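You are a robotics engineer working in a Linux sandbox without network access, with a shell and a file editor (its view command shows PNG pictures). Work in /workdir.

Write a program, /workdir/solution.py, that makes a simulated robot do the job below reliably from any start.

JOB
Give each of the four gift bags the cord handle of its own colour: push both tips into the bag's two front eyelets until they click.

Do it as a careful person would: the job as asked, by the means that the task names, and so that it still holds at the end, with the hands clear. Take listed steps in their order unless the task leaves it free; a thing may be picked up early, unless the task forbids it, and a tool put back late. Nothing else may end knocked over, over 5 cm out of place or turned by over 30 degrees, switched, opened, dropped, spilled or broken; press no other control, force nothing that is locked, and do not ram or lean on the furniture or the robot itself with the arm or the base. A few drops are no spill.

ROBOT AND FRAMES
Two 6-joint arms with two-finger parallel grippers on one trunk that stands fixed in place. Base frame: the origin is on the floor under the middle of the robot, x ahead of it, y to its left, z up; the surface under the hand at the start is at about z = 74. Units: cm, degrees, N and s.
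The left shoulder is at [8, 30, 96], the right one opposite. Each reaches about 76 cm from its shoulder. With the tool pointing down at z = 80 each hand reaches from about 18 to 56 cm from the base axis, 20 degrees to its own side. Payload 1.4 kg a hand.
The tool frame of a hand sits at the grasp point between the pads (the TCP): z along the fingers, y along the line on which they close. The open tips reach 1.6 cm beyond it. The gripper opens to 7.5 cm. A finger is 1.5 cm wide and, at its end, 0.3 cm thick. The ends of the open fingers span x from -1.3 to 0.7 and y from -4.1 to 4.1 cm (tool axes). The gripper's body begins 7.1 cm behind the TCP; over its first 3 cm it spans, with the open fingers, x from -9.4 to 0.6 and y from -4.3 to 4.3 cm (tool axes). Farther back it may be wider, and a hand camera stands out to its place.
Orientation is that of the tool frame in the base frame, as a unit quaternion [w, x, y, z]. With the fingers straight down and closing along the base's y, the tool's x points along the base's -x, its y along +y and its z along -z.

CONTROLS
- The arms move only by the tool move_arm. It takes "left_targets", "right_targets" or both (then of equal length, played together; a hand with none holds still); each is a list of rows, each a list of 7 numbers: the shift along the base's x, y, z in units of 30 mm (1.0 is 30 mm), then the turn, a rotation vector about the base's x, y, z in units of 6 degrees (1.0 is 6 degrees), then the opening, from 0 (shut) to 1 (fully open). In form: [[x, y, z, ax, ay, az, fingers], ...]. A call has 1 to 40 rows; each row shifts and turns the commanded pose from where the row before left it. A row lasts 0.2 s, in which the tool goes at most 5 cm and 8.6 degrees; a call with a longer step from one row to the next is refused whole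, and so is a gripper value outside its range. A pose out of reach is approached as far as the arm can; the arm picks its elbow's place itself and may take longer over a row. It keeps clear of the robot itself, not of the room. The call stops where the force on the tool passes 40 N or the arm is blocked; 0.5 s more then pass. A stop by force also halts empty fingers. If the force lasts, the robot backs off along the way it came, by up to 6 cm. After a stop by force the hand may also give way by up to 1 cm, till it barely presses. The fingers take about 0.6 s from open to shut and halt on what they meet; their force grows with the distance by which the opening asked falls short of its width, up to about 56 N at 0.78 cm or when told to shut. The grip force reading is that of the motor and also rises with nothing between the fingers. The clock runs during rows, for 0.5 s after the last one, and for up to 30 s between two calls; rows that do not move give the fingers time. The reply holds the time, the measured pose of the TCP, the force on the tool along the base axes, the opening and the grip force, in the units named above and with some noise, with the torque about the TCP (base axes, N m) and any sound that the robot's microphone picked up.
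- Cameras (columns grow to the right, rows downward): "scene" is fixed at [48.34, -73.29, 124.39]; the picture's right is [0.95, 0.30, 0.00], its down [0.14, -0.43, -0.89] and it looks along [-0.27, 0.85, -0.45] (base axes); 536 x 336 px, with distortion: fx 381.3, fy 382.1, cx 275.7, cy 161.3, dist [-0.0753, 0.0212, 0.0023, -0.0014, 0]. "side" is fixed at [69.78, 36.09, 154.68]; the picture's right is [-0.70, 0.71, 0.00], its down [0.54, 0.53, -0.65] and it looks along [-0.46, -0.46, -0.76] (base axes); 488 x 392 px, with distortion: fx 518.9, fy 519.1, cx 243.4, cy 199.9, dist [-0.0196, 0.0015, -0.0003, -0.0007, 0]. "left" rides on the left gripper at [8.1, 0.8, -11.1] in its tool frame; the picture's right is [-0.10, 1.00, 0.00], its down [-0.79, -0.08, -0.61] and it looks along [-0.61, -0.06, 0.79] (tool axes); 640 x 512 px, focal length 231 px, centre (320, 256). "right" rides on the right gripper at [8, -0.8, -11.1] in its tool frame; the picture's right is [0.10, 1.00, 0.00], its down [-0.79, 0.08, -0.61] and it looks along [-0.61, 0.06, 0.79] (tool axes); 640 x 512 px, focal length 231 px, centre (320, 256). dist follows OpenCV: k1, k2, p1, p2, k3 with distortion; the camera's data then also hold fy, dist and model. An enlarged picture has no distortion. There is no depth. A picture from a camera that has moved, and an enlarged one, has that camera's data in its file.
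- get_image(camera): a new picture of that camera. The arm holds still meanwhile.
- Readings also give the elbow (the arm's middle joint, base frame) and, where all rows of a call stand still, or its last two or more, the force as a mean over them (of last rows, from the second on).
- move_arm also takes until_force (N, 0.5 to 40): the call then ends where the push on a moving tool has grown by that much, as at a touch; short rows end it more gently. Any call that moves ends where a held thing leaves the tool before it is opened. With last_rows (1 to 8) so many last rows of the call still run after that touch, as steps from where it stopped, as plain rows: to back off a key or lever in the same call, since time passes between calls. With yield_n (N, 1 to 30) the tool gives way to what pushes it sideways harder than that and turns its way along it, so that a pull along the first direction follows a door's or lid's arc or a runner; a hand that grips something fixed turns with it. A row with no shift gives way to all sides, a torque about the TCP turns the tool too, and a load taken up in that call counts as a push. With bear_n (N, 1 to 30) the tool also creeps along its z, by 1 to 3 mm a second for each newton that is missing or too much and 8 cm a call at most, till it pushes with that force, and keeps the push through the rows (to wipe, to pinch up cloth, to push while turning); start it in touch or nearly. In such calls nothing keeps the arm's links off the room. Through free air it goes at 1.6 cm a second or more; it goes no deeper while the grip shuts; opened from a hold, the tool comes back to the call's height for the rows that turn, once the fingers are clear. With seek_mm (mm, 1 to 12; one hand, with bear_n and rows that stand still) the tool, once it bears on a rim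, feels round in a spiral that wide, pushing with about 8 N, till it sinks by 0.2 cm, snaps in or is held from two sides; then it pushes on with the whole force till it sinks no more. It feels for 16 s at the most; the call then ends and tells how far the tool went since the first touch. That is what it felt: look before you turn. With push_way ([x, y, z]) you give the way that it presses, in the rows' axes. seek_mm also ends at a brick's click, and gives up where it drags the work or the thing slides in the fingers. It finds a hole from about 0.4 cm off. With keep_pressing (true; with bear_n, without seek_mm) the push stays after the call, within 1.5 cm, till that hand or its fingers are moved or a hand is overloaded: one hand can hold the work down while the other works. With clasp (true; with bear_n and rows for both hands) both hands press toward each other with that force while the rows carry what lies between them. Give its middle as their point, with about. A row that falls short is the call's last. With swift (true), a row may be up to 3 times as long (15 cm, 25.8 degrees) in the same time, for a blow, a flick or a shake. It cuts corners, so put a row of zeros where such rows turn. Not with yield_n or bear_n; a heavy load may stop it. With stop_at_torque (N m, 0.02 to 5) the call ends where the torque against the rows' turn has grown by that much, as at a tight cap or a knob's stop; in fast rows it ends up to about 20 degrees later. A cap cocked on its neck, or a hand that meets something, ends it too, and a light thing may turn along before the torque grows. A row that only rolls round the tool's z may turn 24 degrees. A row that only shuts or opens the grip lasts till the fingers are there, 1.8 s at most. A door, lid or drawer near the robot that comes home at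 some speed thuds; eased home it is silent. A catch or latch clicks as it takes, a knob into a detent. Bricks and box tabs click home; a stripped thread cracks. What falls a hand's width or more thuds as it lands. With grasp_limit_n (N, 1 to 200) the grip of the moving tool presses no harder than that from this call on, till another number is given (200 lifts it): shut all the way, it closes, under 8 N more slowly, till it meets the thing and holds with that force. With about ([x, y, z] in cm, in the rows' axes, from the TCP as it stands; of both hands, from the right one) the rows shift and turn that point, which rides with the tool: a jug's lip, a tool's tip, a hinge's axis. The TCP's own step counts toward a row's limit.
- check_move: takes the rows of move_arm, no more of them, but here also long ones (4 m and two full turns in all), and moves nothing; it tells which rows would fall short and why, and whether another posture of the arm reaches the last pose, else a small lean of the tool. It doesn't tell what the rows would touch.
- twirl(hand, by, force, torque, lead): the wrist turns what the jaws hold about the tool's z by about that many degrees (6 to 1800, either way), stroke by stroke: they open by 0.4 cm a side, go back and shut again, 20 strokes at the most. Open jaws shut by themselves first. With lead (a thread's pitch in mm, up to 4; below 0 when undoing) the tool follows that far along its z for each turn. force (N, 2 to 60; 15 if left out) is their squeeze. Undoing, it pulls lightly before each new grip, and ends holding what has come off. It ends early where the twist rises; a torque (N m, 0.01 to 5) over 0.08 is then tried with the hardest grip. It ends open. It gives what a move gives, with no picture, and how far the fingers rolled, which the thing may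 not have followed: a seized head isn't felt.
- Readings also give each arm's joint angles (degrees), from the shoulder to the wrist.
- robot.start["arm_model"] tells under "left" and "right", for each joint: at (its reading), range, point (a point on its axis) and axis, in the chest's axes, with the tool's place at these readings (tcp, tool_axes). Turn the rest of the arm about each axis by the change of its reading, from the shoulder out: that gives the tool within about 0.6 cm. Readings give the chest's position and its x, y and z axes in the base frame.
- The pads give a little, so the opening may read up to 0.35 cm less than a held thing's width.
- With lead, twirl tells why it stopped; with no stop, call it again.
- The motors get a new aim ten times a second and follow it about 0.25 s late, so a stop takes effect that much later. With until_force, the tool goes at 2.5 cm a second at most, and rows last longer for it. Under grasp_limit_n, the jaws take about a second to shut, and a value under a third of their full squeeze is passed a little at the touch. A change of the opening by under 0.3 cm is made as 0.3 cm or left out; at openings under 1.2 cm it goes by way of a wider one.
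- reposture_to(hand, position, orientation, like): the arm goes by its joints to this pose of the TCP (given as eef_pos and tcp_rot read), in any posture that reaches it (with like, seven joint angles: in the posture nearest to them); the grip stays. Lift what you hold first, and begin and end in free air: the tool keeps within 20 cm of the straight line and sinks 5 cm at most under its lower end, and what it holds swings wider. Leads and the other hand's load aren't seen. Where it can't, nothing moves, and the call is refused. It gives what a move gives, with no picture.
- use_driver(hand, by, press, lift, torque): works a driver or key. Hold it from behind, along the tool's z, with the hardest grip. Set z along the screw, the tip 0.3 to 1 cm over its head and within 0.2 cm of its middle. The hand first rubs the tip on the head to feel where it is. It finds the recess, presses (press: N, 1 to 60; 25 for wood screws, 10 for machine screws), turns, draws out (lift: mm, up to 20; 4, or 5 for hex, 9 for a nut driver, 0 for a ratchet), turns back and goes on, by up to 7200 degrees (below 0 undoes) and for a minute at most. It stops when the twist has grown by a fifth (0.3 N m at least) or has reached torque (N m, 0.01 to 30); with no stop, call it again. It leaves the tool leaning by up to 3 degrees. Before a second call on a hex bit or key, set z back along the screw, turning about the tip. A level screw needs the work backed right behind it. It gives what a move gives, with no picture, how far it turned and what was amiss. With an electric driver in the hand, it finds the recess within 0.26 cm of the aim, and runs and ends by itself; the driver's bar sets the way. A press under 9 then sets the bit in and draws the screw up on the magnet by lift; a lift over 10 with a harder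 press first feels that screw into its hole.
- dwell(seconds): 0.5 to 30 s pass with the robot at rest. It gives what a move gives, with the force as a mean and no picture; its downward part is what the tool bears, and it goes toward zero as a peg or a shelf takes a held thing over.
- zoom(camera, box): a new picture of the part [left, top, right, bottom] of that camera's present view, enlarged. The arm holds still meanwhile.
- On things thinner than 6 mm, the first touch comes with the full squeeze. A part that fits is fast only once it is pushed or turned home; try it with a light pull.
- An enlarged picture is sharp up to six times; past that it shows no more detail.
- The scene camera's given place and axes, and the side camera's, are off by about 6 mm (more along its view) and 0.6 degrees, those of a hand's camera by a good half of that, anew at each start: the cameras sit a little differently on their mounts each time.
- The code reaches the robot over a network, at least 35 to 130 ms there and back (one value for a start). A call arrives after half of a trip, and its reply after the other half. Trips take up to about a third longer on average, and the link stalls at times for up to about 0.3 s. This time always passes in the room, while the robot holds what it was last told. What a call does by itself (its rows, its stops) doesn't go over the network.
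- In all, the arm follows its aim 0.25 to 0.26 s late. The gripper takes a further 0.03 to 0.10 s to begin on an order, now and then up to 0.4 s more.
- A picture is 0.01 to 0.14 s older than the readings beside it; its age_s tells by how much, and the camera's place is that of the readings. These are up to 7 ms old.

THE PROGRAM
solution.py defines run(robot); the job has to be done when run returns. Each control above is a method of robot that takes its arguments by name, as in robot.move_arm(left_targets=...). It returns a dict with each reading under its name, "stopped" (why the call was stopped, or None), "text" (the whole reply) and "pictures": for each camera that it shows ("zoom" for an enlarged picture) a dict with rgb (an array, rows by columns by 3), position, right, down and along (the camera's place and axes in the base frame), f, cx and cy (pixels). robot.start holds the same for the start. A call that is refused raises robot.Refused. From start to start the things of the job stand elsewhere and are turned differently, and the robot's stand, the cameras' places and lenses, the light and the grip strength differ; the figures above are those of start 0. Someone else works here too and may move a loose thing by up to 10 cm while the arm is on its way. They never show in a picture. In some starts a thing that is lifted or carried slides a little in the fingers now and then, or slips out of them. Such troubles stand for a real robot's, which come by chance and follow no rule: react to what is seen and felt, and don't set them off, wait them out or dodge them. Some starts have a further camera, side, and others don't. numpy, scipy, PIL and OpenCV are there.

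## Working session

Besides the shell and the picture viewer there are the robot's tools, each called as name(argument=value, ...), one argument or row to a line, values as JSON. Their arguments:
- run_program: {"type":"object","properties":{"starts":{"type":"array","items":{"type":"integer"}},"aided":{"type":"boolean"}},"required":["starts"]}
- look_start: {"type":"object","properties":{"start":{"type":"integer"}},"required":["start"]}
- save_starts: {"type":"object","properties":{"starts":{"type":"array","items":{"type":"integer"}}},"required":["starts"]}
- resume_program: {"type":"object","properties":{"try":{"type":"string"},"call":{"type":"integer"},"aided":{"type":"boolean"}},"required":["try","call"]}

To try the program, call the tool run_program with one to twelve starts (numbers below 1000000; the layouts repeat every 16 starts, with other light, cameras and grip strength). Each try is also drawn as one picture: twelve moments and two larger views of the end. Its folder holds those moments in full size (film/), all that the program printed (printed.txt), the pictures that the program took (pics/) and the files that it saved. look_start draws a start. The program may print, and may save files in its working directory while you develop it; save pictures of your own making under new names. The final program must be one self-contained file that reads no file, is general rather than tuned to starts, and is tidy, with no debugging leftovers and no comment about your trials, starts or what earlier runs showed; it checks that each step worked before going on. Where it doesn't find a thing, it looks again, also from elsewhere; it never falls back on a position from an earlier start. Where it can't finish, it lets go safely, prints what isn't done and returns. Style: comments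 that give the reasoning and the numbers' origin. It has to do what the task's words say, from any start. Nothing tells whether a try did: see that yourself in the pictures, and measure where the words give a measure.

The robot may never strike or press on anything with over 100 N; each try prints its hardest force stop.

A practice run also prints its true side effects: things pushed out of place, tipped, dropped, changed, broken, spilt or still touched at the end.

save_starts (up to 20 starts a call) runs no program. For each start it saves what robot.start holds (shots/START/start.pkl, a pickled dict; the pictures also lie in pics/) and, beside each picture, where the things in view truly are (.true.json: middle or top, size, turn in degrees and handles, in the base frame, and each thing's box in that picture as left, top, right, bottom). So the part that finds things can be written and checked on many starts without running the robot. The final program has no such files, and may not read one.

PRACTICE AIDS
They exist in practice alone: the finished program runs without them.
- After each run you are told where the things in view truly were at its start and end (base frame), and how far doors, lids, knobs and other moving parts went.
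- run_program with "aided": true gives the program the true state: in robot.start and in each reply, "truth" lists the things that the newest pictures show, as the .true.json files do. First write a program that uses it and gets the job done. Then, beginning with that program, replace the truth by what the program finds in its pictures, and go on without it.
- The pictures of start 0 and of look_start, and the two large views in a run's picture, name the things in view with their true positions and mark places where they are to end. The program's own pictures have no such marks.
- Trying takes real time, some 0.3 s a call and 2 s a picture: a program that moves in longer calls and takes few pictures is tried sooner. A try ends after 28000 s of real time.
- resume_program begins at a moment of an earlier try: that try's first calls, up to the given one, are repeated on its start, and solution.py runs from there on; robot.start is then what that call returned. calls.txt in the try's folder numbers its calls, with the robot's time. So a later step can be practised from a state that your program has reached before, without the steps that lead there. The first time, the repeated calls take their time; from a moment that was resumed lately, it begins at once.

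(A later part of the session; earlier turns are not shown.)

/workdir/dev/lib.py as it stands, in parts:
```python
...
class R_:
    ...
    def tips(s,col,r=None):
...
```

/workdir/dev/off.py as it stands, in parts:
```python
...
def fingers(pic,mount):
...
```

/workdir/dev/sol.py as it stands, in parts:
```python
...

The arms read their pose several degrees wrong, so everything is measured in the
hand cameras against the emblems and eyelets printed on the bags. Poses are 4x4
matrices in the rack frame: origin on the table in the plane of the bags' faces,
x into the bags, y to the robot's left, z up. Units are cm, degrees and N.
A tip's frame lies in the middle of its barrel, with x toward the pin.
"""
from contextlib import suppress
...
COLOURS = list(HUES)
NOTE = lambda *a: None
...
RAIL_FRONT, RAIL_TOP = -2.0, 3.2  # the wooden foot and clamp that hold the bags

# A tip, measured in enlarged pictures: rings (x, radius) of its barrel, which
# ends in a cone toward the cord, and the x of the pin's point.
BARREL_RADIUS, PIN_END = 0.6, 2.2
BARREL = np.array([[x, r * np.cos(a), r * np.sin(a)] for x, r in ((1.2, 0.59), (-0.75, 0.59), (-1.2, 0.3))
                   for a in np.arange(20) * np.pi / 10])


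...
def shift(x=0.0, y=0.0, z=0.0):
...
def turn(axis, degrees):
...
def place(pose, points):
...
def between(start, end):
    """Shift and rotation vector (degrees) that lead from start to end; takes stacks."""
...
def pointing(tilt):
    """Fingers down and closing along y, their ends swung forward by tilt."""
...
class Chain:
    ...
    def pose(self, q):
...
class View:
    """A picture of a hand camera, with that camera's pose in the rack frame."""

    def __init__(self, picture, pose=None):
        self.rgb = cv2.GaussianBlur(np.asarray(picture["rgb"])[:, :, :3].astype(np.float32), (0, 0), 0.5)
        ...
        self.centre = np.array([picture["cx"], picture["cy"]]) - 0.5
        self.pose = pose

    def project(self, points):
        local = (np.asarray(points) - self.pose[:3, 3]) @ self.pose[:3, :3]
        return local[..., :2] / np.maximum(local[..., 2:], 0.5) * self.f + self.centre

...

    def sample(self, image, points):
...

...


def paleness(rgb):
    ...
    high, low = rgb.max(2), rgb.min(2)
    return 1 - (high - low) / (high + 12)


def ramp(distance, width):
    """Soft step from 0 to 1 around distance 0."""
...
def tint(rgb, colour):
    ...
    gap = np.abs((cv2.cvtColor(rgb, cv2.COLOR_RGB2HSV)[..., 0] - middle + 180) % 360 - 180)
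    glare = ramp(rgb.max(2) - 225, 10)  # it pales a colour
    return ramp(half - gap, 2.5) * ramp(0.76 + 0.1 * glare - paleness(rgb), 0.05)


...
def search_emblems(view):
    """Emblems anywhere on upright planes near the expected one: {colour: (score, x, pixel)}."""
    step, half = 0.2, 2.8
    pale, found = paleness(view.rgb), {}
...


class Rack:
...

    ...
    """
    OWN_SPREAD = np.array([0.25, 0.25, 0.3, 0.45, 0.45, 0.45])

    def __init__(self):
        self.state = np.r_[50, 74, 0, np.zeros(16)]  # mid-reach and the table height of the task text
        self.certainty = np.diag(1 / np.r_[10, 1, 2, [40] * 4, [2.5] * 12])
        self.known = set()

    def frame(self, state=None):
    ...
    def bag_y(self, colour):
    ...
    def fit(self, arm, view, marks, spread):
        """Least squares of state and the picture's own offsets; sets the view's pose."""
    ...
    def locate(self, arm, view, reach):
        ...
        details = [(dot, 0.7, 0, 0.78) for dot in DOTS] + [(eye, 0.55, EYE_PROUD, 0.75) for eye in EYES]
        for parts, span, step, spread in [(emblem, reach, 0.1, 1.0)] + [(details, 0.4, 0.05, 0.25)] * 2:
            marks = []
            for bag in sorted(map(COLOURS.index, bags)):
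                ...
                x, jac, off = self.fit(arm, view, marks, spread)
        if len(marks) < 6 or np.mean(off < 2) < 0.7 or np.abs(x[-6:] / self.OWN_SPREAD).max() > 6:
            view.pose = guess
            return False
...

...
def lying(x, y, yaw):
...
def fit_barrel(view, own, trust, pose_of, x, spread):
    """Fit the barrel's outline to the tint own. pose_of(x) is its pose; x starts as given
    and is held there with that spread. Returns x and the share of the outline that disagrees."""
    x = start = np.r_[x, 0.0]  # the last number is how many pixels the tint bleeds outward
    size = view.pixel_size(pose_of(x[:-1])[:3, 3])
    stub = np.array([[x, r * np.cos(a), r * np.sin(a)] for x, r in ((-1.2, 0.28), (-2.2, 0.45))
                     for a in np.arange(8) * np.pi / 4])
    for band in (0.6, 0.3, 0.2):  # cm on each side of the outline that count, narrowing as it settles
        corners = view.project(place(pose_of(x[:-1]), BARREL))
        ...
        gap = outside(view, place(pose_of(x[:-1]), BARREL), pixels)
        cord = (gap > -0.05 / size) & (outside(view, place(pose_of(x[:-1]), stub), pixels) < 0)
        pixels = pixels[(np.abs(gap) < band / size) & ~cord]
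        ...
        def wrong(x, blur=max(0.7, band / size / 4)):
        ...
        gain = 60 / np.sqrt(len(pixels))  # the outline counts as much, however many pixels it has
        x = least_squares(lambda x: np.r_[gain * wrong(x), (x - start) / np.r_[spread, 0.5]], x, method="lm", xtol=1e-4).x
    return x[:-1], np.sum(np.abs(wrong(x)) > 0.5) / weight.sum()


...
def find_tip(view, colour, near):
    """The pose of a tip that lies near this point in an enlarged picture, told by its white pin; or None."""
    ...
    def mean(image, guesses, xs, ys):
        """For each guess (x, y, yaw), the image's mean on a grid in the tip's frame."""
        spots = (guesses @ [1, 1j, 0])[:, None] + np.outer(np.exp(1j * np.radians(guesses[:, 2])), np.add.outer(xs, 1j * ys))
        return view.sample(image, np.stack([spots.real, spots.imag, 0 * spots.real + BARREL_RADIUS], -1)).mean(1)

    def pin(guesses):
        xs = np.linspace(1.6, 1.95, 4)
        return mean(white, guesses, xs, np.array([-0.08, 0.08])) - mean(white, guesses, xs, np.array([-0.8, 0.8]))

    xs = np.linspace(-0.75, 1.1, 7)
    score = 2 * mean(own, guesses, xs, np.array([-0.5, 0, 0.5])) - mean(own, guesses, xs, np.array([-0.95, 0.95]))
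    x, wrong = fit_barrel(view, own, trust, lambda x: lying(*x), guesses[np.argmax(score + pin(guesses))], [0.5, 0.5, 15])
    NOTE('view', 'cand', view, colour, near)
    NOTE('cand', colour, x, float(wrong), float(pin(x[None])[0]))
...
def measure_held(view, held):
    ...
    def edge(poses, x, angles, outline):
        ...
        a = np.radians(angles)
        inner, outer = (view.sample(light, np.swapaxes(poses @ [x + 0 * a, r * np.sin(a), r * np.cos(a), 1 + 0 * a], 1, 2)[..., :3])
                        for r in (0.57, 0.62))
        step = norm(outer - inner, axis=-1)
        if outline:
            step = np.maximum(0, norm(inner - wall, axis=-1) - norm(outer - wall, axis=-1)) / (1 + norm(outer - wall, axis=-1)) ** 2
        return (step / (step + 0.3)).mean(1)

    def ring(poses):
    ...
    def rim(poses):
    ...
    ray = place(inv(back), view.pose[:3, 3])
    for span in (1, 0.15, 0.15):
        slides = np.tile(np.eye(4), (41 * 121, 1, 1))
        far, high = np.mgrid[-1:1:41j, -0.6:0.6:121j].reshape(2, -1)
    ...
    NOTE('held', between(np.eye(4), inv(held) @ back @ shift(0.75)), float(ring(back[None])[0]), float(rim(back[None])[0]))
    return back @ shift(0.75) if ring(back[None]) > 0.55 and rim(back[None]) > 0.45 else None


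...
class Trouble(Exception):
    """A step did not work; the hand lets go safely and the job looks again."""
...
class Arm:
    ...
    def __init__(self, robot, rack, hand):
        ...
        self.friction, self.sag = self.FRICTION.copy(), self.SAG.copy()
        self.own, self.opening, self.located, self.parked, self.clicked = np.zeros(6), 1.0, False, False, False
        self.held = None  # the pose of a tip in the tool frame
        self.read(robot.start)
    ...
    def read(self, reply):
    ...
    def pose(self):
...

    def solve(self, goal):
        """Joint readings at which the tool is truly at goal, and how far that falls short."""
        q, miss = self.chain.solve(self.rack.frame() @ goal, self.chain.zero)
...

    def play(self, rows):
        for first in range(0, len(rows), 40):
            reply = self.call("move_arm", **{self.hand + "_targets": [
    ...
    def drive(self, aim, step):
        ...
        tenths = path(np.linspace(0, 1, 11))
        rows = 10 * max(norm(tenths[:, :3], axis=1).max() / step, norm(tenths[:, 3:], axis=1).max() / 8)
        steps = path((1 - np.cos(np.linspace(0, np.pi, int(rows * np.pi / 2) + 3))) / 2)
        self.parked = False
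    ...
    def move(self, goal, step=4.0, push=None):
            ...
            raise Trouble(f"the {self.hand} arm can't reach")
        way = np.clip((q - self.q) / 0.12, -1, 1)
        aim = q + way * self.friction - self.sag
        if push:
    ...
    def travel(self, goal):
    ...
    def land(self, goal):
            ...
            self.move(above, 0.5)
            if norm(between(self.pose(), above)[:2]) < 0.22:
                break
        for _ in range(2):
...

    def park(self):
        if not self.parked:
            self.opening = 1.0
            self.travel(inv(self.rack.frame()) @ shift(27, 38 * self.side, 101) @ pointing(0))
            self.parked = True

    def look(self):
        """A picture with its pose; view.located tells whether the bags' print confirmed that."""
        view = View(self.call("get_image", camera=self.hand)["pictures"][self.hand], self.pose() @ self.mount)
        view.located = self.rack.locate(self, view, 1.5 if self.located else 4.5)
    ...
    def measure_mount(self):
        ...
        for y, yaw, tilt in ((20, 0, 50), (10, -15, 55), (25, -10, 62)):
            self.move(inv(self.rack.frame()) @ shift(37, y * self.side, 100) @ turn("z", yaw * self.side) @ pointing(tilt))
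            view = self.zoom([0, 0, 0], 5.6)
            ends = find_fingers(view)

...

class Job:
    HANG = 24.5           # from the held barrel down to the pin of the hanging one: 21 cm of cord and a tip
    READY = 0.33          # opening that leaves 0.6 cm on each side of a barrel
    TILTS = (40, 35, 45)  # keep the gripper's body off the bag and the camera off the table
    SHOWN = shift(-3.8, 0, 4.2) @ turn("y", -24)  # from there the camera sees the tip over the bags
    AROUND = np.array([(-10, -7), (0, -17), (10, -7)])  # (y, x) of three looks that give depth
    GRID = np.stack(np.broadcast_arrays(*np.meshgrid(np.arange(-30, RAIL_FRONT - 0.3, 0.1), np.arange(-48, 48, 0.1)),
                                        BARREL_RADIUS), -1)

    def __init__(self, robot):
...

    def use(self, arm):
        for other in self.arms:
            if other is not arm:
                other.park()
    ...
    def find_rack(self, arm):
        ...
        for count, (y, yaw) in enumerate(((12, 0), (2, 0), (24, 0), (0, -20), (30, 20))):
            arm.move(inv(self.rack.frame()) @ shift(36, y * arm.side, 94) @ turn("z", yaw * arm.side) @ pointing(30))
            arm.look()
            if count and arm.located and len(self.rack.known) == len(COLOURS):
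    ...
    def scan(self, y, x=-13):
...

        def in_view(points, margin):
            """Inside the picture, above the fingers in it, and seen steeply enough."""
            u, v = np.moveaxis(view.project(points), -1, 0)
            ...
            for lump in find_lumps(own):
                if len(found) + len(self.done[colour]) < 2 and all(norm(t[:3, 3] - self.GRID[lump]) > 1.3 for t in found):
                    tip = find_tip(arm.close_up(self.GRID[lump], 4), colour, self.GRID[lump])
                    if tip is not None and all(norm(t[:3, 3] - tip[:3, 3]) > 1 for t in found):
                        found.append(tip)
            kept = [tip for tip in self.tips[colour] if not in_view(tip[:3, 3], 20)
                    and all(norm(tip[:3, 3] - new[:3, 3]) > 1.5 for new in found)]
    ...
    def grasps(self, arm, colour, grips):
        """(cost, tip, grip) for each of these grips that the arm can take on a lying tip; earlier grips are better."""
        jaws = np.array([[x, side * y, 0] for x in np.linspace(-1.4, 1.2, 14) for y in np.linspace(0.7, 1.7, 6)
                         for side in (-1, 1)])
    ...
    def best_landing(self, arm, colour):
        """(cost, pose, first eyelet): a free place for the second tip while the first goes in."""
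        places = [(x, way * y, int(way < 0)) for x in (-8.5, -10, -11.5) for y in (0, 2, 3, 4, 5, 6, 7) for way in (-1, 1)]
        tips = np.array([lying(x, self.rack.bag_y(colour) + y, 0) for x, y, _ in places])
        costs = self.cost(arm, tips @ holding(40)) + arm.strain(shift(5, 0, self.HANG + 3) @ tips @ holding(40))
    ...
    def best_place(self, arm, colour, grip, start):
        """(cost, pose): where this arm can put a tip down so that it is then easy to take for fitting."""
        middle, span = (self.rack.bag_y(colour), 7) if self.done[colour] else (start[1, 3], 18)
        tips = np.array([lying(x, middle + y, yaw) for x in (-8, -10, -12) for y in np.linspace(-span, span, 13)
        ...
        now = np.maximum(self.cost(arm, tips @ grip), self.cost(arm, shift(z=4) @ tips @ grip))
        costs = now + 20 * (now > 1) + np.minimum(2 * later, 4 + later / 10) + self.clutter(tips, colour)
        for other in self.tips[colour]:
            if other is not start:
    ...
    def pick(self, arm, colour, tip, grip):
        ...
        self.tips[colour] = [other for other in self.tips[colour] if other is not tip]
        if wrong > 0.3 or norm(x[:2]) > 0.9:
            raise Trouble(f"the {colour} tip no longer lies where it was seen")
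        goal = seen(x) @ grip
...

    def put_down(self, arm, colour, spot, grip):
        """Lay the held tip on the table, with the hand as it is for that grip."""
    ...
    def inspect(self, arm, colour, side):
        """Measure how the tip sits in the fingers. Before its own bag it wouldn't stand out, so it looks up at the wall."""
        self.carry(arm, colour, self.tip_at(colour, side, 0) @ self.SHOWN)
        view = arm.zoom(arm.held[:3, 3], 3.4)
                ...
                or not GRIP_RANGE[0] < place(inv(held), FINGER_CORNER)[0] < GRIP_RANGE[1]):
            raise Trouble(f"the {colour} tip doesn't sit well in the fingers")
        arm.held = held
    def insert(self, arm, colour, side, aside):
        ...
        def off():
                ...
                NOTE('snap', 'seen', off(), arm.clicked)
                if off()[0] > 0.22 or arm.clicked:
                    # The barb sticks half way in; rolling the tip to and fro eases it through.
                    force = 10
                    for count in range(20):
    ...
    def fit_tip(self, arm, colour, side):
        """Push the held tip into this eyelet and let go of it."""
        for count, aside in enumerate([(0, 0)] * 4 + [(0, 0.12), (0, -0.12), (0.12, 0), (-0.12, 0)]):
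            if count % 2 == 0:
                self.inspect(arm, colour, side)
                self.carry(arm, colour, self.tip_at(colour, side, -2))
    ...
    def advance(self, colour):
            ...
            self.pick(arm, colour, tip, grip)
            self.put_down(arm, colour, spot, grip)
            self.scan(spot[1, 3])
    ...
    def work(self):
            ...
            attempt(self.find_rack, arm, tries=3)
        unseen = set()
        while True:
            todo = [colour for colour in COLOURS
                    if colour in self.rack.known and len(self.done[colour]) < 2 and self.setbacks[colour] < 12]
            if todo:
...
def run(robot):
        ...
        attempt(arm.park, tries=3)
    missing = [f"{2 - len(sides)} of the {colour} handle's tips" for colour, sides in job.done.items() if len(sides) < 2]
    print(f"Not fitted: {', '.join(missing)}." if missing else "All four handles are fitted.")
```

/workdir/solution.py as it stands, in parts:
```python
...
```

```bash
cd /workdir; for p in "371211 78" "640006 177"; do set -- $p; awk -v n=$2 '$1>=n-6 && $1<=n+2' runs/025_start$1/notes.txt | grep -v marks | cut -c1-190; echo; done; python3 - <<'EOF'
import glob,re,pickle,numpy as np
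R=[]
for d in sorted(glob.glob('/workdir/runs/02[1-5]*')):
    try: log=pickle.load(open(d+'/log.pkl','rb'))
    except Exception: continue
    for l in open(d+'/notes.txt'):
        if ' land [' in l:
            n=int(l.split()[0]); v=[np.array(x.split(),float) for x in re.findall(r'\[(.*?)\]',l)]
            nxt=log[n:n+2]
            hand='left' if 'left_targets' in nxt[0][1] else 'right'
            R.append((d[-14:],n,v[0][2],v[1][2],[bool(x[2]['stopped']) for x in nxt],nxt[0][2][hand+'_wrist_force'],nxt[0][2][hand+'_eef_pos'][2]-log[n-1][2][hand+'_eef_pos'][2]))
print(len(R))
for r in R:
    if any(r[4]): print(r)
a=np.array([[r[2],r[3],r[5][2],r[6]] for r in R if not any(r[4])]); print(np.percentile(a,[0,5,25,50,75,95,100],axis=0).round(2))
EOF
```

```text
72 move left [-10.41  22.85   5.49] [ 0.18  0.05  0.23 -0.17 -0.33 -0.05] [-0.23 -0.31 -0.17  0.12 -0.26 -0.15] [ 1.  1.  1. -1. -1. -1.] [0.8 0.7 2.1]
74 hover [-0.1   0.    1.27] 0.02
75 move left [-10.12  22.77   3.  ] [ 0.07  0.    0.13 -0.2  -0.44 -0.11] [-0.12 -0.22  0.27 -0.53 -0.24 -0.11] [ 1.  1.  1. -1.  1.  1.] [0.8 0.  0.8]
76 move left [-10.12  22.77   2.  ] [-0.03 -0.15  0.03 -0.1   0.16 -0.22] [ 0.18 -0.1  -0.13  0.37 -0.12  0.06] [-1.    1.    1.   -1.   -1.   -0.88] [ 0.8 -0.3  2. ]
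77 land [-0.12 -0.12 -0.19  0.12  0.78 -0.07] [-1.5  0.1  4.3]
78 >> ['stopped in row 2 (left hand): the force on the tool passed its limit at 40 N (the readings are from after the stop); the commanded pose is now the measured one'] stopped in row 2 (le
79 shut 1.06
80 move left [-10.24  22.69   6.33] [-0.09  0.02 -0.04  0.03  0.36 -0.  ] [-0.02 -0.04 -0.11  0.52 -0.04  0.01] [ 1. -1. -1.  1.  1.  1.] [ 0.5  0.6 -1.9]

171 move right [-13.61 -23.01   5.49] [ 0.28  0.31  0.36  0.33 -0.65  0.1 ] [ 0.33 -0.43 -0.42  0.14  0.16  0.16] [-1.  1.  1. -1. -1. -1.] [-0.9  1.1  1.4]
173 hover [-0.08 -0.01  0.27] 0.01
174 move right [-13.27 -22.83   3.01] [ 0.11  0.08  0.2   0.04 -0.17  0.11] [ 0.04 -0.47 -0.2   0.5  -0.01 -0.08] [ 1.    1.    1.   -1.   -1.   -0.15] [0.6 0.1 2.3]
175 move right [-13.27 -22.83   2.01] [-0.01  0.    0.09 -0.11 -0.32 -0.08] [ 0.21 -0.23  0.2  -0.19  0.38  0.06] [ 0.36  1.    0.49 -1.   -0.09 -0.67] [0.6 1.1 1.8]
176 land [-0.29 -0.16 -0.19 -0.49  0.67 -0.26] [-1.8 -1.5  4.7]
177 >> ['stopped in row 2 (right hand): the force on the tool passed its limit at 40 N (the readings are from after the stop); the commanded pose is now the measured one'] stopped in row 2 (
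178 shut 1.04
179 move right [-13.25 -22.74   6.38] [-0.04 -0.1  -0.3  -0.18  0.25 -0.29] [-0.05  0.76  0.12 -0.56  0.19  0.16] [ 1. -1. -1.  1.  1.  1.] [ 0.2 -0.6 -2.1]

209
('ns/021_start10', 181, np.float64(-0.16), np.float64(1.7), [True, False], [-1.1, 0.4, 1.8], -0.009999999999990905)
('ns/021_start11', 156, np.float64(-0.19), np.float64(5.1), [False, True], [-1.2, -1.1, 5.9], 0.0)
('ns/021_start11', 188, np.float64(-0.14), np.float64(3.2), [True, False], [0.3, 0.2, 0.5], 0.0799999999999983)
('ns/021_start11', 299, np.float64(-0.08), np.float64(3.5), [True, False], [-0.8, -1.0, 1.3], -0.020000000000010232)
('ns/021_start14', 223, np.float64(-0.18), np.float64(5.3), [False, True], [-1.9, 0.5, 4.6], 0.010000000000005116)
('ns/021_start14', 256, np.float64(-0.16), np.float64(4.4), [True, False], [-0.4, 0.8, 1.2], -0.010000000000005116)
('ns/021_start15', 26, np.float64(-0.16), np.float64(3.1), [True, False], [0.5, -0.3, -0.4], 0.05999999999998806)
('ns/021_start15', 110, np.float64(-0.15), np.float64(4.8), [True, False], [-0.1, 0.0, 3.8], 0.020000000000010232)
('ns/021_start15', 520, np.float64(-0.3), np.float64(6.4), [True, False], [-0.2, -0.5, 2.4], 0.05999999999998806)
('ns/021_start15', 533, np.float64(-0.26), np.float64(5.3), [True, False], [-0.4, 0.5, 2.2], 0.060000000000002274)
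('ns/023_start18', 318, np.float64(-0.22), np.float64(8.0), [True, False], [0.2, 0.1, -0.2], 0.12999999999999545)
('25_start371211', 77, np.float64(-0.19), np.float64(4.3), [True, False], [0.4, -0.6, -0.1], 0.09999999999999432)
('25_start640006', 176, np.float64(-0.19), np.float64(4.7), [True, False], [-0.9, 0.5, 0.1], 0.04999999999999716)
[[-4.60e-01  7.00e-01  4.00e-01 -7.00e-02]
 [-2.80e-01  1.88e+00  1.18e+00 -4.00e-02]
 [-1.90e-01  2.90e+00  2.40e+00 -2.00e-02]
 [-1.60e-01  3.80e+00  3.50e+00 -1.00e-02]
 [-1.30e-01  4.72e+00  4.50e+00  0.00e+00]
 [-7.00e-02  6.52e+00  6.60e+00  2.00e-02]
 [ 1.00e-02  1.50e+01  1.03e+01  6.00e-02]]
```

```bash
cd /workdir; python3 - <<'EOF'
s=open('dev/sol.py').read()
def rep(a,b,n=1):
    global s
    assert s.count(a)==n,(a,s.count(a))
    s=s.replace(a,b)

rep('''The arms read their pose several degrees wrong, so everything is measured in the
hand cameras against the emblems and eyelets printed on the bags. Poses are 4x4
matrices in the rack frame: origin on the table in the plane of the bags' faces,
x into the bags, y to the robot's left, z up. Units are cm, degrees and N.
A tip's frame lies in the middle of its barrel, with x toward the pin.
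"""''','''For each handle one hand takes a tip by its barrel, lifts it until the other tip
hangs and lays that one down before the bag. It pushes the held tip into an
eyelet until it clicks, and then does the same with the other one.

The arms read their pose several degrees wrong, so everything is measured in the
hand cameras against the emblems and eyelets on the bags. Poses are 4x4 matrices
in the rack frame: origin on the table in the plane of the bags' faces, x into
the bags, y to the robot's left, z up. Units are cm, degrees and N. A tip's
frame lies in the middle of its barrel, with x toward the pin.
"""''')
rep('''    """A picture of a hand camera, with that camera's pose in the rack frame."""

    def __init__(self, picture, pose=None):''','''    """A picture of a hand camera, with that camera's pose in the rack frame."""

    def __init__(self, picture, pose):''')
rep('''        self.pose = pose

    def project''','''        self.pose = pose
        self.located = False  # whether the bags' print has confirmed the pose

    def project''')
rep('''        """A picture with its pose; view.located tells whether the bags' print confirmed that."""
''','''        """A picture, which also corrects the arm's pose; the first is searched as wide as 6 degrees reach."""
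''')
rep('''    return 1 - (high - low) / (high + 12)
''','''    return 1 - (high - low) / (high + 12)  # 12 keeps the grain of dark pixels from counting as colour
''')
rep('''    glare = ramp(rgb.max(2) - 225, 10)  # it pales a colour
''','''    glare = ramp(rgb.max(2) - 225, 10)  # near the camera's white level a colour pales
''')
rep('''    """Emblems anywhere on upright planes near the expected one: {colour: (score, x, pixel)}."""
''','''    """Emblems anywhere on upright planes within the arms' reach: {colour: (score, x, pixel)}."""
''')
rep('''    OWN_SPREAD = np.array([0.25, 0.25, 0.3, 0.45, 0.45, 0.45])
''','''    OWN_SPREAD = np.array([0.25, 0.25, 0.3, 0.45, 0.45, 0.45])  # degrees; the wrist's joints are softer
''')
rep('''        self.state = np.r_[50, 74, 0, np.zeros(16)]  # mid-reach and the table height of the task text
''','''        # Loose first guesses: mid-reach, and the task text's table height and 2 to 6 degrees of error.
        self.state = np.r_[50, 74, 0, np.zeros(16)]
''')
rep('''        for parts, span, step, spread in [(emblem, reach, 0.1, 1.0)] + [(details, 0.4, 0.05, 0.25)] * 2:
''','''        # Whole emblems can't be mistaken; dots and eyelets then give a quarter of a pixel.
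        for parts, span, step, spread in [(emblem, reach, 0.1, 1.0)] + [(details, 0.4, 0.05, 0.25)] * 2:
''')
rep('''        if len(marks) < 6 or np.mean(off < 2) < 0.7 or np.abs(x[-6:] / self.OWN_SPREAD).max() > 6:
''','''        # Six marks are twice what a pose needs; most must agree, on offsets that the joints can have.
        if len(marks) < 6 or np.mean(off < 2) < 0.7 or np.abs(x[-6:] / self.OWN_SPREAD).max() > 6:
''')
rep('''    stub = np.array([[x, r * np.cos(a), r * np.sin(a)] for x, r in ((-1.2, 0.28), (-2.2, 0.45))
                     for a in np.arange(8) * np.pi / 4])
''','')
rep("place(pose_of(x[:-1]), stub)","place(pose_of(x[:-1]), STUB)")
rep('''# A tip, measured in enlarged pictures: rings (x, radius) of its barrel, which
# ends in a cone toward the cord, and the x of the pin's point.
BARREL_RADIUS, PIN_END = 0.6, 2.2
BARREL = np.array([[x, r * np.cos(a), r * np.sin(a)] for x, r in ((1.2, 0.59), (-0.75, 0.59), (-1.2, 0.3))
                   for a in np.arange(20) * np.pi / 10])
''','''# A tip, measured in enlarged pictures: the x of the pin's point, and rings (x, radius) around
# the barrel, which ends in a cone, and around the stub of cord that may bend away behind it.
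BARREL_RADIUS, PIN_END = 0.6, 2.2
BARREL, STUB = (np.array([[x, r * np.cos(a), r * np.sin(a)] for x, r in rings for a in np.arange(20) * np.pi / 10])
                for rings in ([(1.2, 0.59), (-0.75, 0.59), (-1.2, 0.3)], [(-1.2, 0.28), (-2.2, 0.45)]))
''')
rep('''    """Fit the barrel's outline to the tint own. pose_of(x) is its pose; x starts as given
    and is held there with that spread. Returns x and the share of the outline that disagrees."""
''','''    """Fit the barrel's outline to the tint own; returns x and the share of the outline that disagrees.

    pose_of(x) is the barrel's pose; x begins as given and is held there with that spread.
    """
''')
rep('''        x = least_squares(lambda x: np.r_[gain * wrong(x), (x - start) / np.r_[spread, 0.5]], x, method="lm", xtol=1e-4).x
''','''        x = least_squares(lambda x: np.r_[gain * wrong(x), (x - start) / np.r_[spread, 0.5]], x,
                          method="lm", xtol=1e-4).x
''')
rep('''        spots = (guesses @ [1, 1j, 0])[:, None] + np.outer(np.exp(1j * np.radians(guesses[:, 2])), np.add.outer(xs, 1j * ys))
''','''        spots = np.outer(np.exp(1j * np.radians(guesses[:, 2])), np.add.outer(xs, 1j * ys))
        spots += (guesses @ [1, 1j, 0])[:, None]
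''')
rep('''    def pin(guesses):
        xs =''','''    def pin(guesses):
        """White along the pin but not beside it: near 1 for a tip, near 0 for a bend of the cord."""
        xs =''')
rep('''    xs = np.linspace(-0.75, 1.1, 7)
    score =''','''    xs = np.linspace(-0.75, 1.1, 7)  # the barrel: coloured all over, and bare table on both sides
    score =''')
rep('''        inner, outer = (view.sample(light, np.swapaxes(poses @ [x + 0 * a, r * np.sin(a), r * np.cos(a), 1 + 0 * a], 1, 2)[..., :3])
                        for r in (0.57, 0.62))
        step = norm(outer - inner, axis=-1)
        if outline:
            step = np.maximum(0, norm(inner - wall, axis=-1) - norm(outer - wall, axis=-1)) / (1 + norm(outer - wall, axis=-1)) ** 2
        return (step / (step + 0.3)).mean(1)
''','''        arcs = (poses @ [x + 0 * a, r * np.sin(a), r * np.cos(a), 1 + 0 * a] for r in (0.57, 0.62))
        inner, outer = (view.sample(light, np.swapaxes(arc, 1, 2)[..., :3]) for arc in arcs)
        step = norm(outer - inner, axis=-1)
        if outline:  # beyond it the wall has to show
            inner, outer = norm(inner - wall, axis=-1), norm(outer - wall, axis=-1)
            step = np.maximum(0, inner - outer) / (1 + outer) ** 2
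        return (step / (step + 0.3)).mean(1)
''')
rep('''    for span in (1, 0.15, 0.15):
        slides''','''    for span in (1, 0.15, 0.15):  # first as far as a tip can slide or swing and still be held, then finely
        slides''')
rep('''    return back @ shift(0.75) if ring(back[None]) > 0.55 and rim(back[None]) > 0.45 else None
''','''    sharp = ring(back[None]) > 0.55 and rim(back[None]) > 0.45  # a clean edge gives about 0.7
    return back @ shift(0.75) if sharp else None
''')
rep('''        self.own, self.opening, self.located, self.parked, self.clicked = np.zeros(6), 1.0, False, False, False
''','''        self.own = np.zeros(6)  # the joint offsets that the last picture added to the rack's estimate
        self.opening = 1.0
        self.located = self.parked = self.clicked = False
''')
rep('''    def play(self, rows):
        for first in range(0, len(rows), 40):''','''    def play(self, rows):
        for first in range(0, len(rows), 40):  # the most rows that a call takes''')
rep('''        rows = 10 * max(norm(tenths[:, :3], axis=1).max() / step, norm(tenths[:, 3:], axis=1).max() / 8)
''','''        # No row is longer than step cm and 8 degrees, though easing makes the middle ones pi/2 times the mean.
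        rows = 10 * max(norm(tenths[:, :3], axis=1).max() / step, norm(tenths[:, 3:], axis=1).max() / 8)
''')
rep('''        way = np.clip((q - self.q) / 0.12, -1, 1)
''','''        way = np.clip((q - self.q) / 0.12, -1, 1)  # a joint that is all but there is left stuck
''')
rep('''            if norm(between(self.pose(), above)[:2]) < 0.22:
''','''            if norm(between(self.pose(), above)[:2]) < 0.22:  # a third of the room beside the barrel
''')
rep('''    def park(self):
        if not self.parked:''','''    def park(self):
        """Go out of the other arm's way: high up before the own shoulder."""
        if not self.parked:''')
rep('''            self.move(inv(self.rack.frame()) @ shift(37, y * self.side, 100) @ turn("z", yaw * self.side) @ pointing(tilt))
''','''            self.move(self.from_base(37, y, 100, yaw, tilt))
''')
rep('''            self.travel(inv(self.rack.frame()) @ shift(27, 38 * self.side, 101) @ pointing(0))
''','''            self.travel(self.from_base(27, 38, 101, 0, 0))
''')
rep('''            arm.move(inv(self.rack.frame()) @ shift(36, y * arm.side, 94) @ turn("z", yaw * arm.side) @ pointing(30))
''','''            arm.move(arm.from_base(36, y, 94, yaw, 30))
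''')
rep('''    def solve(self, goal):
        """Joint readings''','''    def from_base(self, x, y, z, yaw, tilt):
        """A pose given in the base frame for the left hand, and mirrored for the right."""
        return inv(self.rack.frame()) @ shift(x, y * self.side, z) @ turn("z", yaw * self.side) @ pointing(tilt)

    def solve(self, goal):
        """Joint readings''')
rep('''            view = self.zoom([0, 0, 0], 5.6)
''','''            view = self.zoom([0, 0, 0], 5.6)  # the open fingers span 4.1 cm to each side
''')
rep('''class Job:
    HANG''','''class Job:
    """What is known of the handles, and the steps that get them onto the bags.

    Choices are weighed by costs in one scale: 0 is easy, and 1 is at the limit of reach or clearance.
    """
    HANG''')
rep('''    GRID = np.stack(np.broadcast_arrays(*np.meshgrid(np.arange(-30, RAIL_FRONT - 0.3, 0.1), np.arange(-48, 48, 0.1)),
                                        BARREL_RADIUS), -1)
''','''    # A map of the table from the rail to the robot's body, at the height of a lying tip's axis.
    GRID = np.stack(np.broadcast_arrays(*np.meshgrid(np.arange(-30, RAIL_FRONT - 0.3, 0.1), np.arange(-48, 48, 0.1)),
                                        BARREL_RADIUS), -1)
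''')
rep('''    def use(self, arm):
''','''    def use(self, arm):
        """Only one arm is out at a time, so they can't meet."""
''')
rep('''        def in_view(points, margin):
            """Inside the picture, above the fingers in it, and seen steeply enough."""''','''        def in_view(points, margin):
            """Inside the picture, above the fingers in it, and seen from over 40 degrees up."""''')
rep('''            kept = [tip for tip in self.tips[colour]''','''            # Two barrels can't lie closer than they are thick, so such a find is the same tip.
            kept = [tip for tip in self.tips[colour]''')
rep('''        jaws = np.array([[x, side * y, 0]''','''        # The strips of table that the fingers sweep as they shut, in the tip's frame.
        jaws = np.array([[x, side * y, 0]''')
rep('''        places = [(x, way * y, int(way < 0)) for x in (-8.5, -10, -11.5) for y in (0, 2, 3, 4, 5, 6, 7) for way in (-1, 1)]
''','''        # Best is 10 cm before the bag and 4 cm to the free side: the cord is slack and clear of the hand.
        places = [(x, way * y, int(way < 0)) for x in (-8.5, -10, -11.5) for y in (0, *range(2, 8)) for way in (-1, 1)]
''')
rep('''        middle, span = (self.rack.bag_y(colour), 7) if''','''        # A fitted tip ties the other one to its bag; else it may go as far as the cord is long.
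        middle, span = (self.rack.bag_y(colour), 7) if''')
rep('''        costs = now + 20 * (now > 1) + np.minimum(2 * later, 4 + later / 10) + self.clutter(tips, colour)
''','''        costs = now + 20 * (now > 1)  # 20 rules a place out
        costs += np.minimum(2 * later, 4 + later / 10) + self.clutter(tips, colour)
''')
rep('''        if wrong > 0.3 or norm(x[:2]) > 0.9:
''','''        if wrong > 0.3 or norm(x[:2]) > 0.9:  # two views of a tip at rest agree within half that
''')
rep('''            raise Trouble(f"the {colour} tip doesn't sit well in the fingers")''','''            # Outside 28 to 55 degrees the hand's camera or body would be in the way.
            raise Trouble(f"the {colour} tip doesn't sit well in the fingers")''')
rep('''        """Measure how the tip sits in the fingers. Before its own bag it wouldn't stand out, so it looks up at the wall."""
''','''        """Measure how the tip sits in the fingers: over the bags, as it wouldn't stand out before its own."""
''')
rep('''                if off()[0] > 0.22 or arm.clicked:
                    # The barb sticks half way in; rolling the tip to and fro eases it through.
''','''                if off()[0] > 0.22 or arm.clicked:  # deeper than a pin that stands on the rim
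                    # The barb sticks half way in; rolling the tip to and fro eases it through.
                    # With the joints' friction on top, 20 N reach the task text's firmest fit.
''')
rep('''        """Push the held tip into this eyelet and let go of it."""
''','''        """Push the held tip into this eyelet and let go of it; after four misses, feel around the hole."""
''')
rep('''            if count % 2 == 0:
                self.inspect''','''            if count % 2 == 0:  # a miss may have shifted the tip in the fingers
                self.inspect''')
rep('''        unseen = set()
        while True:
            todo = [colour for colour in COLOURS
                    if colour in self.rack.known and len(self.done[colour]) < 2 and self.setbacks[colour] < 12]''','''        unseen = set()
        while True:
            todo = [colour for colour in COLOURS if colour in self.rack.known
                    and len(self.done[colour]) < 2 and self.setbacks[colour] < self.PATIENCE]''')
rep('''    SHOWN = shift''','''    PATIENCE = 12         # failed steps after which a handle is given up; moving it counts half
    SHOWN = shift''')
open('dev/sol.py','w').write(s)
EOF
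cat > tmp/build.py <<'EOF'
import re
L=[l for l in open('/workdir/dev/sol.py') if not re.match(r'\s*NOTE[( ]',l) and '# DEV' not in l]
s=''.join(L); assert 'NOTE' not in s
compile(s,'solution.py','exec'); open('/workdir/solution.py','w').write(s)
print(len(L),'lines; long:',[(i+1,len(l)) for i,l in enumerate(L) if len(l)>121])
EOF
cp solution.py tmp/wrapper_solution.py; python3 tmp/build.py; python3 - <<'EOF'
import glob,re,numpy as np
H=[];W=[]
for f in glob.glob('/workdir/runs/02[1-5]*/notes.txt'):
    for l in open(f):
        if ' hover [' in l:
            v=np.array(re.findall(r'\[(.*?)\]',l)[0].split(),float); H.append(np.linalg.norm(v[:2])); W.append(float(l.split()[-1]))
print(np.percentile(H,[50,90,99,100]),np.percentile(W,[50,90,99,100]))
EOF
```

```text
1175 lines; long: [(407, 123), (770, 123), (1174, 122)]
[0.07211103 0.1787366  0.63855207 0.822253  ] [0.01   0.08   0.2076 0.23  ]
```

```bash
cd /workdir; python3 - <<'EOF'
s=open('dev/sol.py').read()
def rep(a,b,n=1):
    global s
    assert s.count(a)==n,(a,s.count(a))
    s=s.replace(a,b)
rep("# two views of a tip at rest agree within half that","# two views of a tip at rest differ by some millimetres only")
rep('''        return view.sample(image, np.stack([spots.real, spots.imag, 0 * spots.real + BARREL_RADIUS], -1)).mean(1)
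''','''        return view.sample(image, np.dstack([spots.real, spots.imag, np.full(spots.shape, BARREL_RADIUS)])).mean(1)
''')
rep('''    x, wrong = fit_barrel(view, own, trust, lambda x: lying(*x), guesses[np.argmax(score + pin(guesses))], [0.5, 0.5, 15])
''','''    guess = guesses[np.argmax(score + pin(guesses))]
    x, wrong = fit_barrel(view, own, trust, lambda x: lying(*x), guess, [0.5, 0.5, 15])
''')
rep('''    missing = [f"{2 - len(sides)} of the {colour} handle's tips" for colour, sides in job.done.items() if len(sides) < 2]
''','''    missing = [f"{2 - len(sides)} of the {colour} tips" for colour, sides in job.done.items() if len(sides) < 2]
''')
rep('''    GRID = np.stack(np.broadcast_arrays(*np.meshgrid(np.arange(-30, RAIL_FRONT - 0.3, 0.1), np.arange(-48, 48, 0.1)),
                                        BARREL_RADIUS), -1)
''','''    GRID = np.dstack(np.broadcast_arrays(*np.meshgrid(np.arange(-30, RAIL_FRONT - 0.3, 0.1), np.arange(-48, 48, 0.1)),
                                         BARREL_RADIUS))
''')
open('dev/sol.py','w').write(s)
EOF
python3 tmp/build.py; sed -n 770p solution.py; grep -n -i -E "trial|start [0-9]|earlier|debug|\brun\b|tries|open\(|pickle|truth" solution.py; python3 - <<'EOF'
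# unused names
import ast,re,collections
s=open('/workdir/solution.py').read()
t=ast.parse(s)
names=collections.Counter(re.findall(r'[A-Za-z_]\w*',s))
for n in ast.walk(t):
    if isinstance(n,(ast.FunctionDef,ast.ClassDef)) and names[n.name]<2: print('unused',n.name)
    if isinstance(n,ast.FunctionDef):
        st={x.id for x in ast.walk(n) if isinstance(x,ast.Name) and isinstance(x.ctx,ast.Store)}|{a.arg for a in n.args.args}
        ld={x.id for x in ast.walk(n) if isinstance(x,ast.Name) and isinstance(x.ctx,ast.Load)}
        if st-ld-{'_','self'}: print(n.name,st-ld-{'_','self'})
    if isinstance(n,ast.Attribute) and isinstance(n.ctx,ast.Store) and names[n.attr]<2: print('attr',n.attr)
    if isinstance(n,ast.Name) and isinstance(n.ctx,ast.Store) and n.id.isupper() and names[n.id]<2: print('const',n.id)
EOF
```

```text
1176 lines; long: [(771, 123)]
            for lump in find_lumps(own):
839:        """(cost, tip, grip) for each of these grips that the arm can take on a lying tip; earlier grips are better."""
1046:                arm.look()  # under load the readings run ahead of the hand
1141:            attempt(self.find_rack, arm, tries=3)
1156:                attempt(self.let_go, colour, tries=3)
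1159:def attempt(step, *arguments, tries=1):
1160:    """Carry out a step and tell whether it worked within that many tries."""
1161:    for _ in range(tries):
1170:def run(robot):
1174:        attempt(arm.park, tries=3)
put_down {'colour'}
```

```bash
cd /workdir; python3 - <<'EOF'
s=open('dev/sol.py').read()
def rep(a,b,n=1):
    global s
    assert s.count(a)==n,(a,s.count(a))
    s=s.replace(a,b)
rep("def put_down(self, arm, colour, spot, grip):","def put_down(self, arm, spot, grip):")
rep("self.put_down(arm, colour, ","self.put_down(arm, ",2)
rep("earlier grips are better.","the first grip is best.")
rep('''                if len(found) + len(self.done[colour]) < 2 and all(norm(t[:3, 3] - self.GRID[lump]) > 1.3 for t in found):
                    tip = find_tip(arm.close_up(self.GRID[lump], 4), colour, self.GRID[lump])
''','''                spot = self.GRID[lump]
                if len(found) + len(self.done[colour]) < 2 and all(norm(t[:3, 3] - spot) > 1.3 for t in found):
                    tip = find_tip(arm.close_up(spot, 4), colour, spot)
''')
open('dev/sol.py','w').write(s)
EOF
python3 tmp/build.py; python3 -c "import solution"; md5sum solution.py
```

```text
1177 lines; long: []
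c6d8d7e1c83117895ee14b8ee8d16d39  solution.py
```

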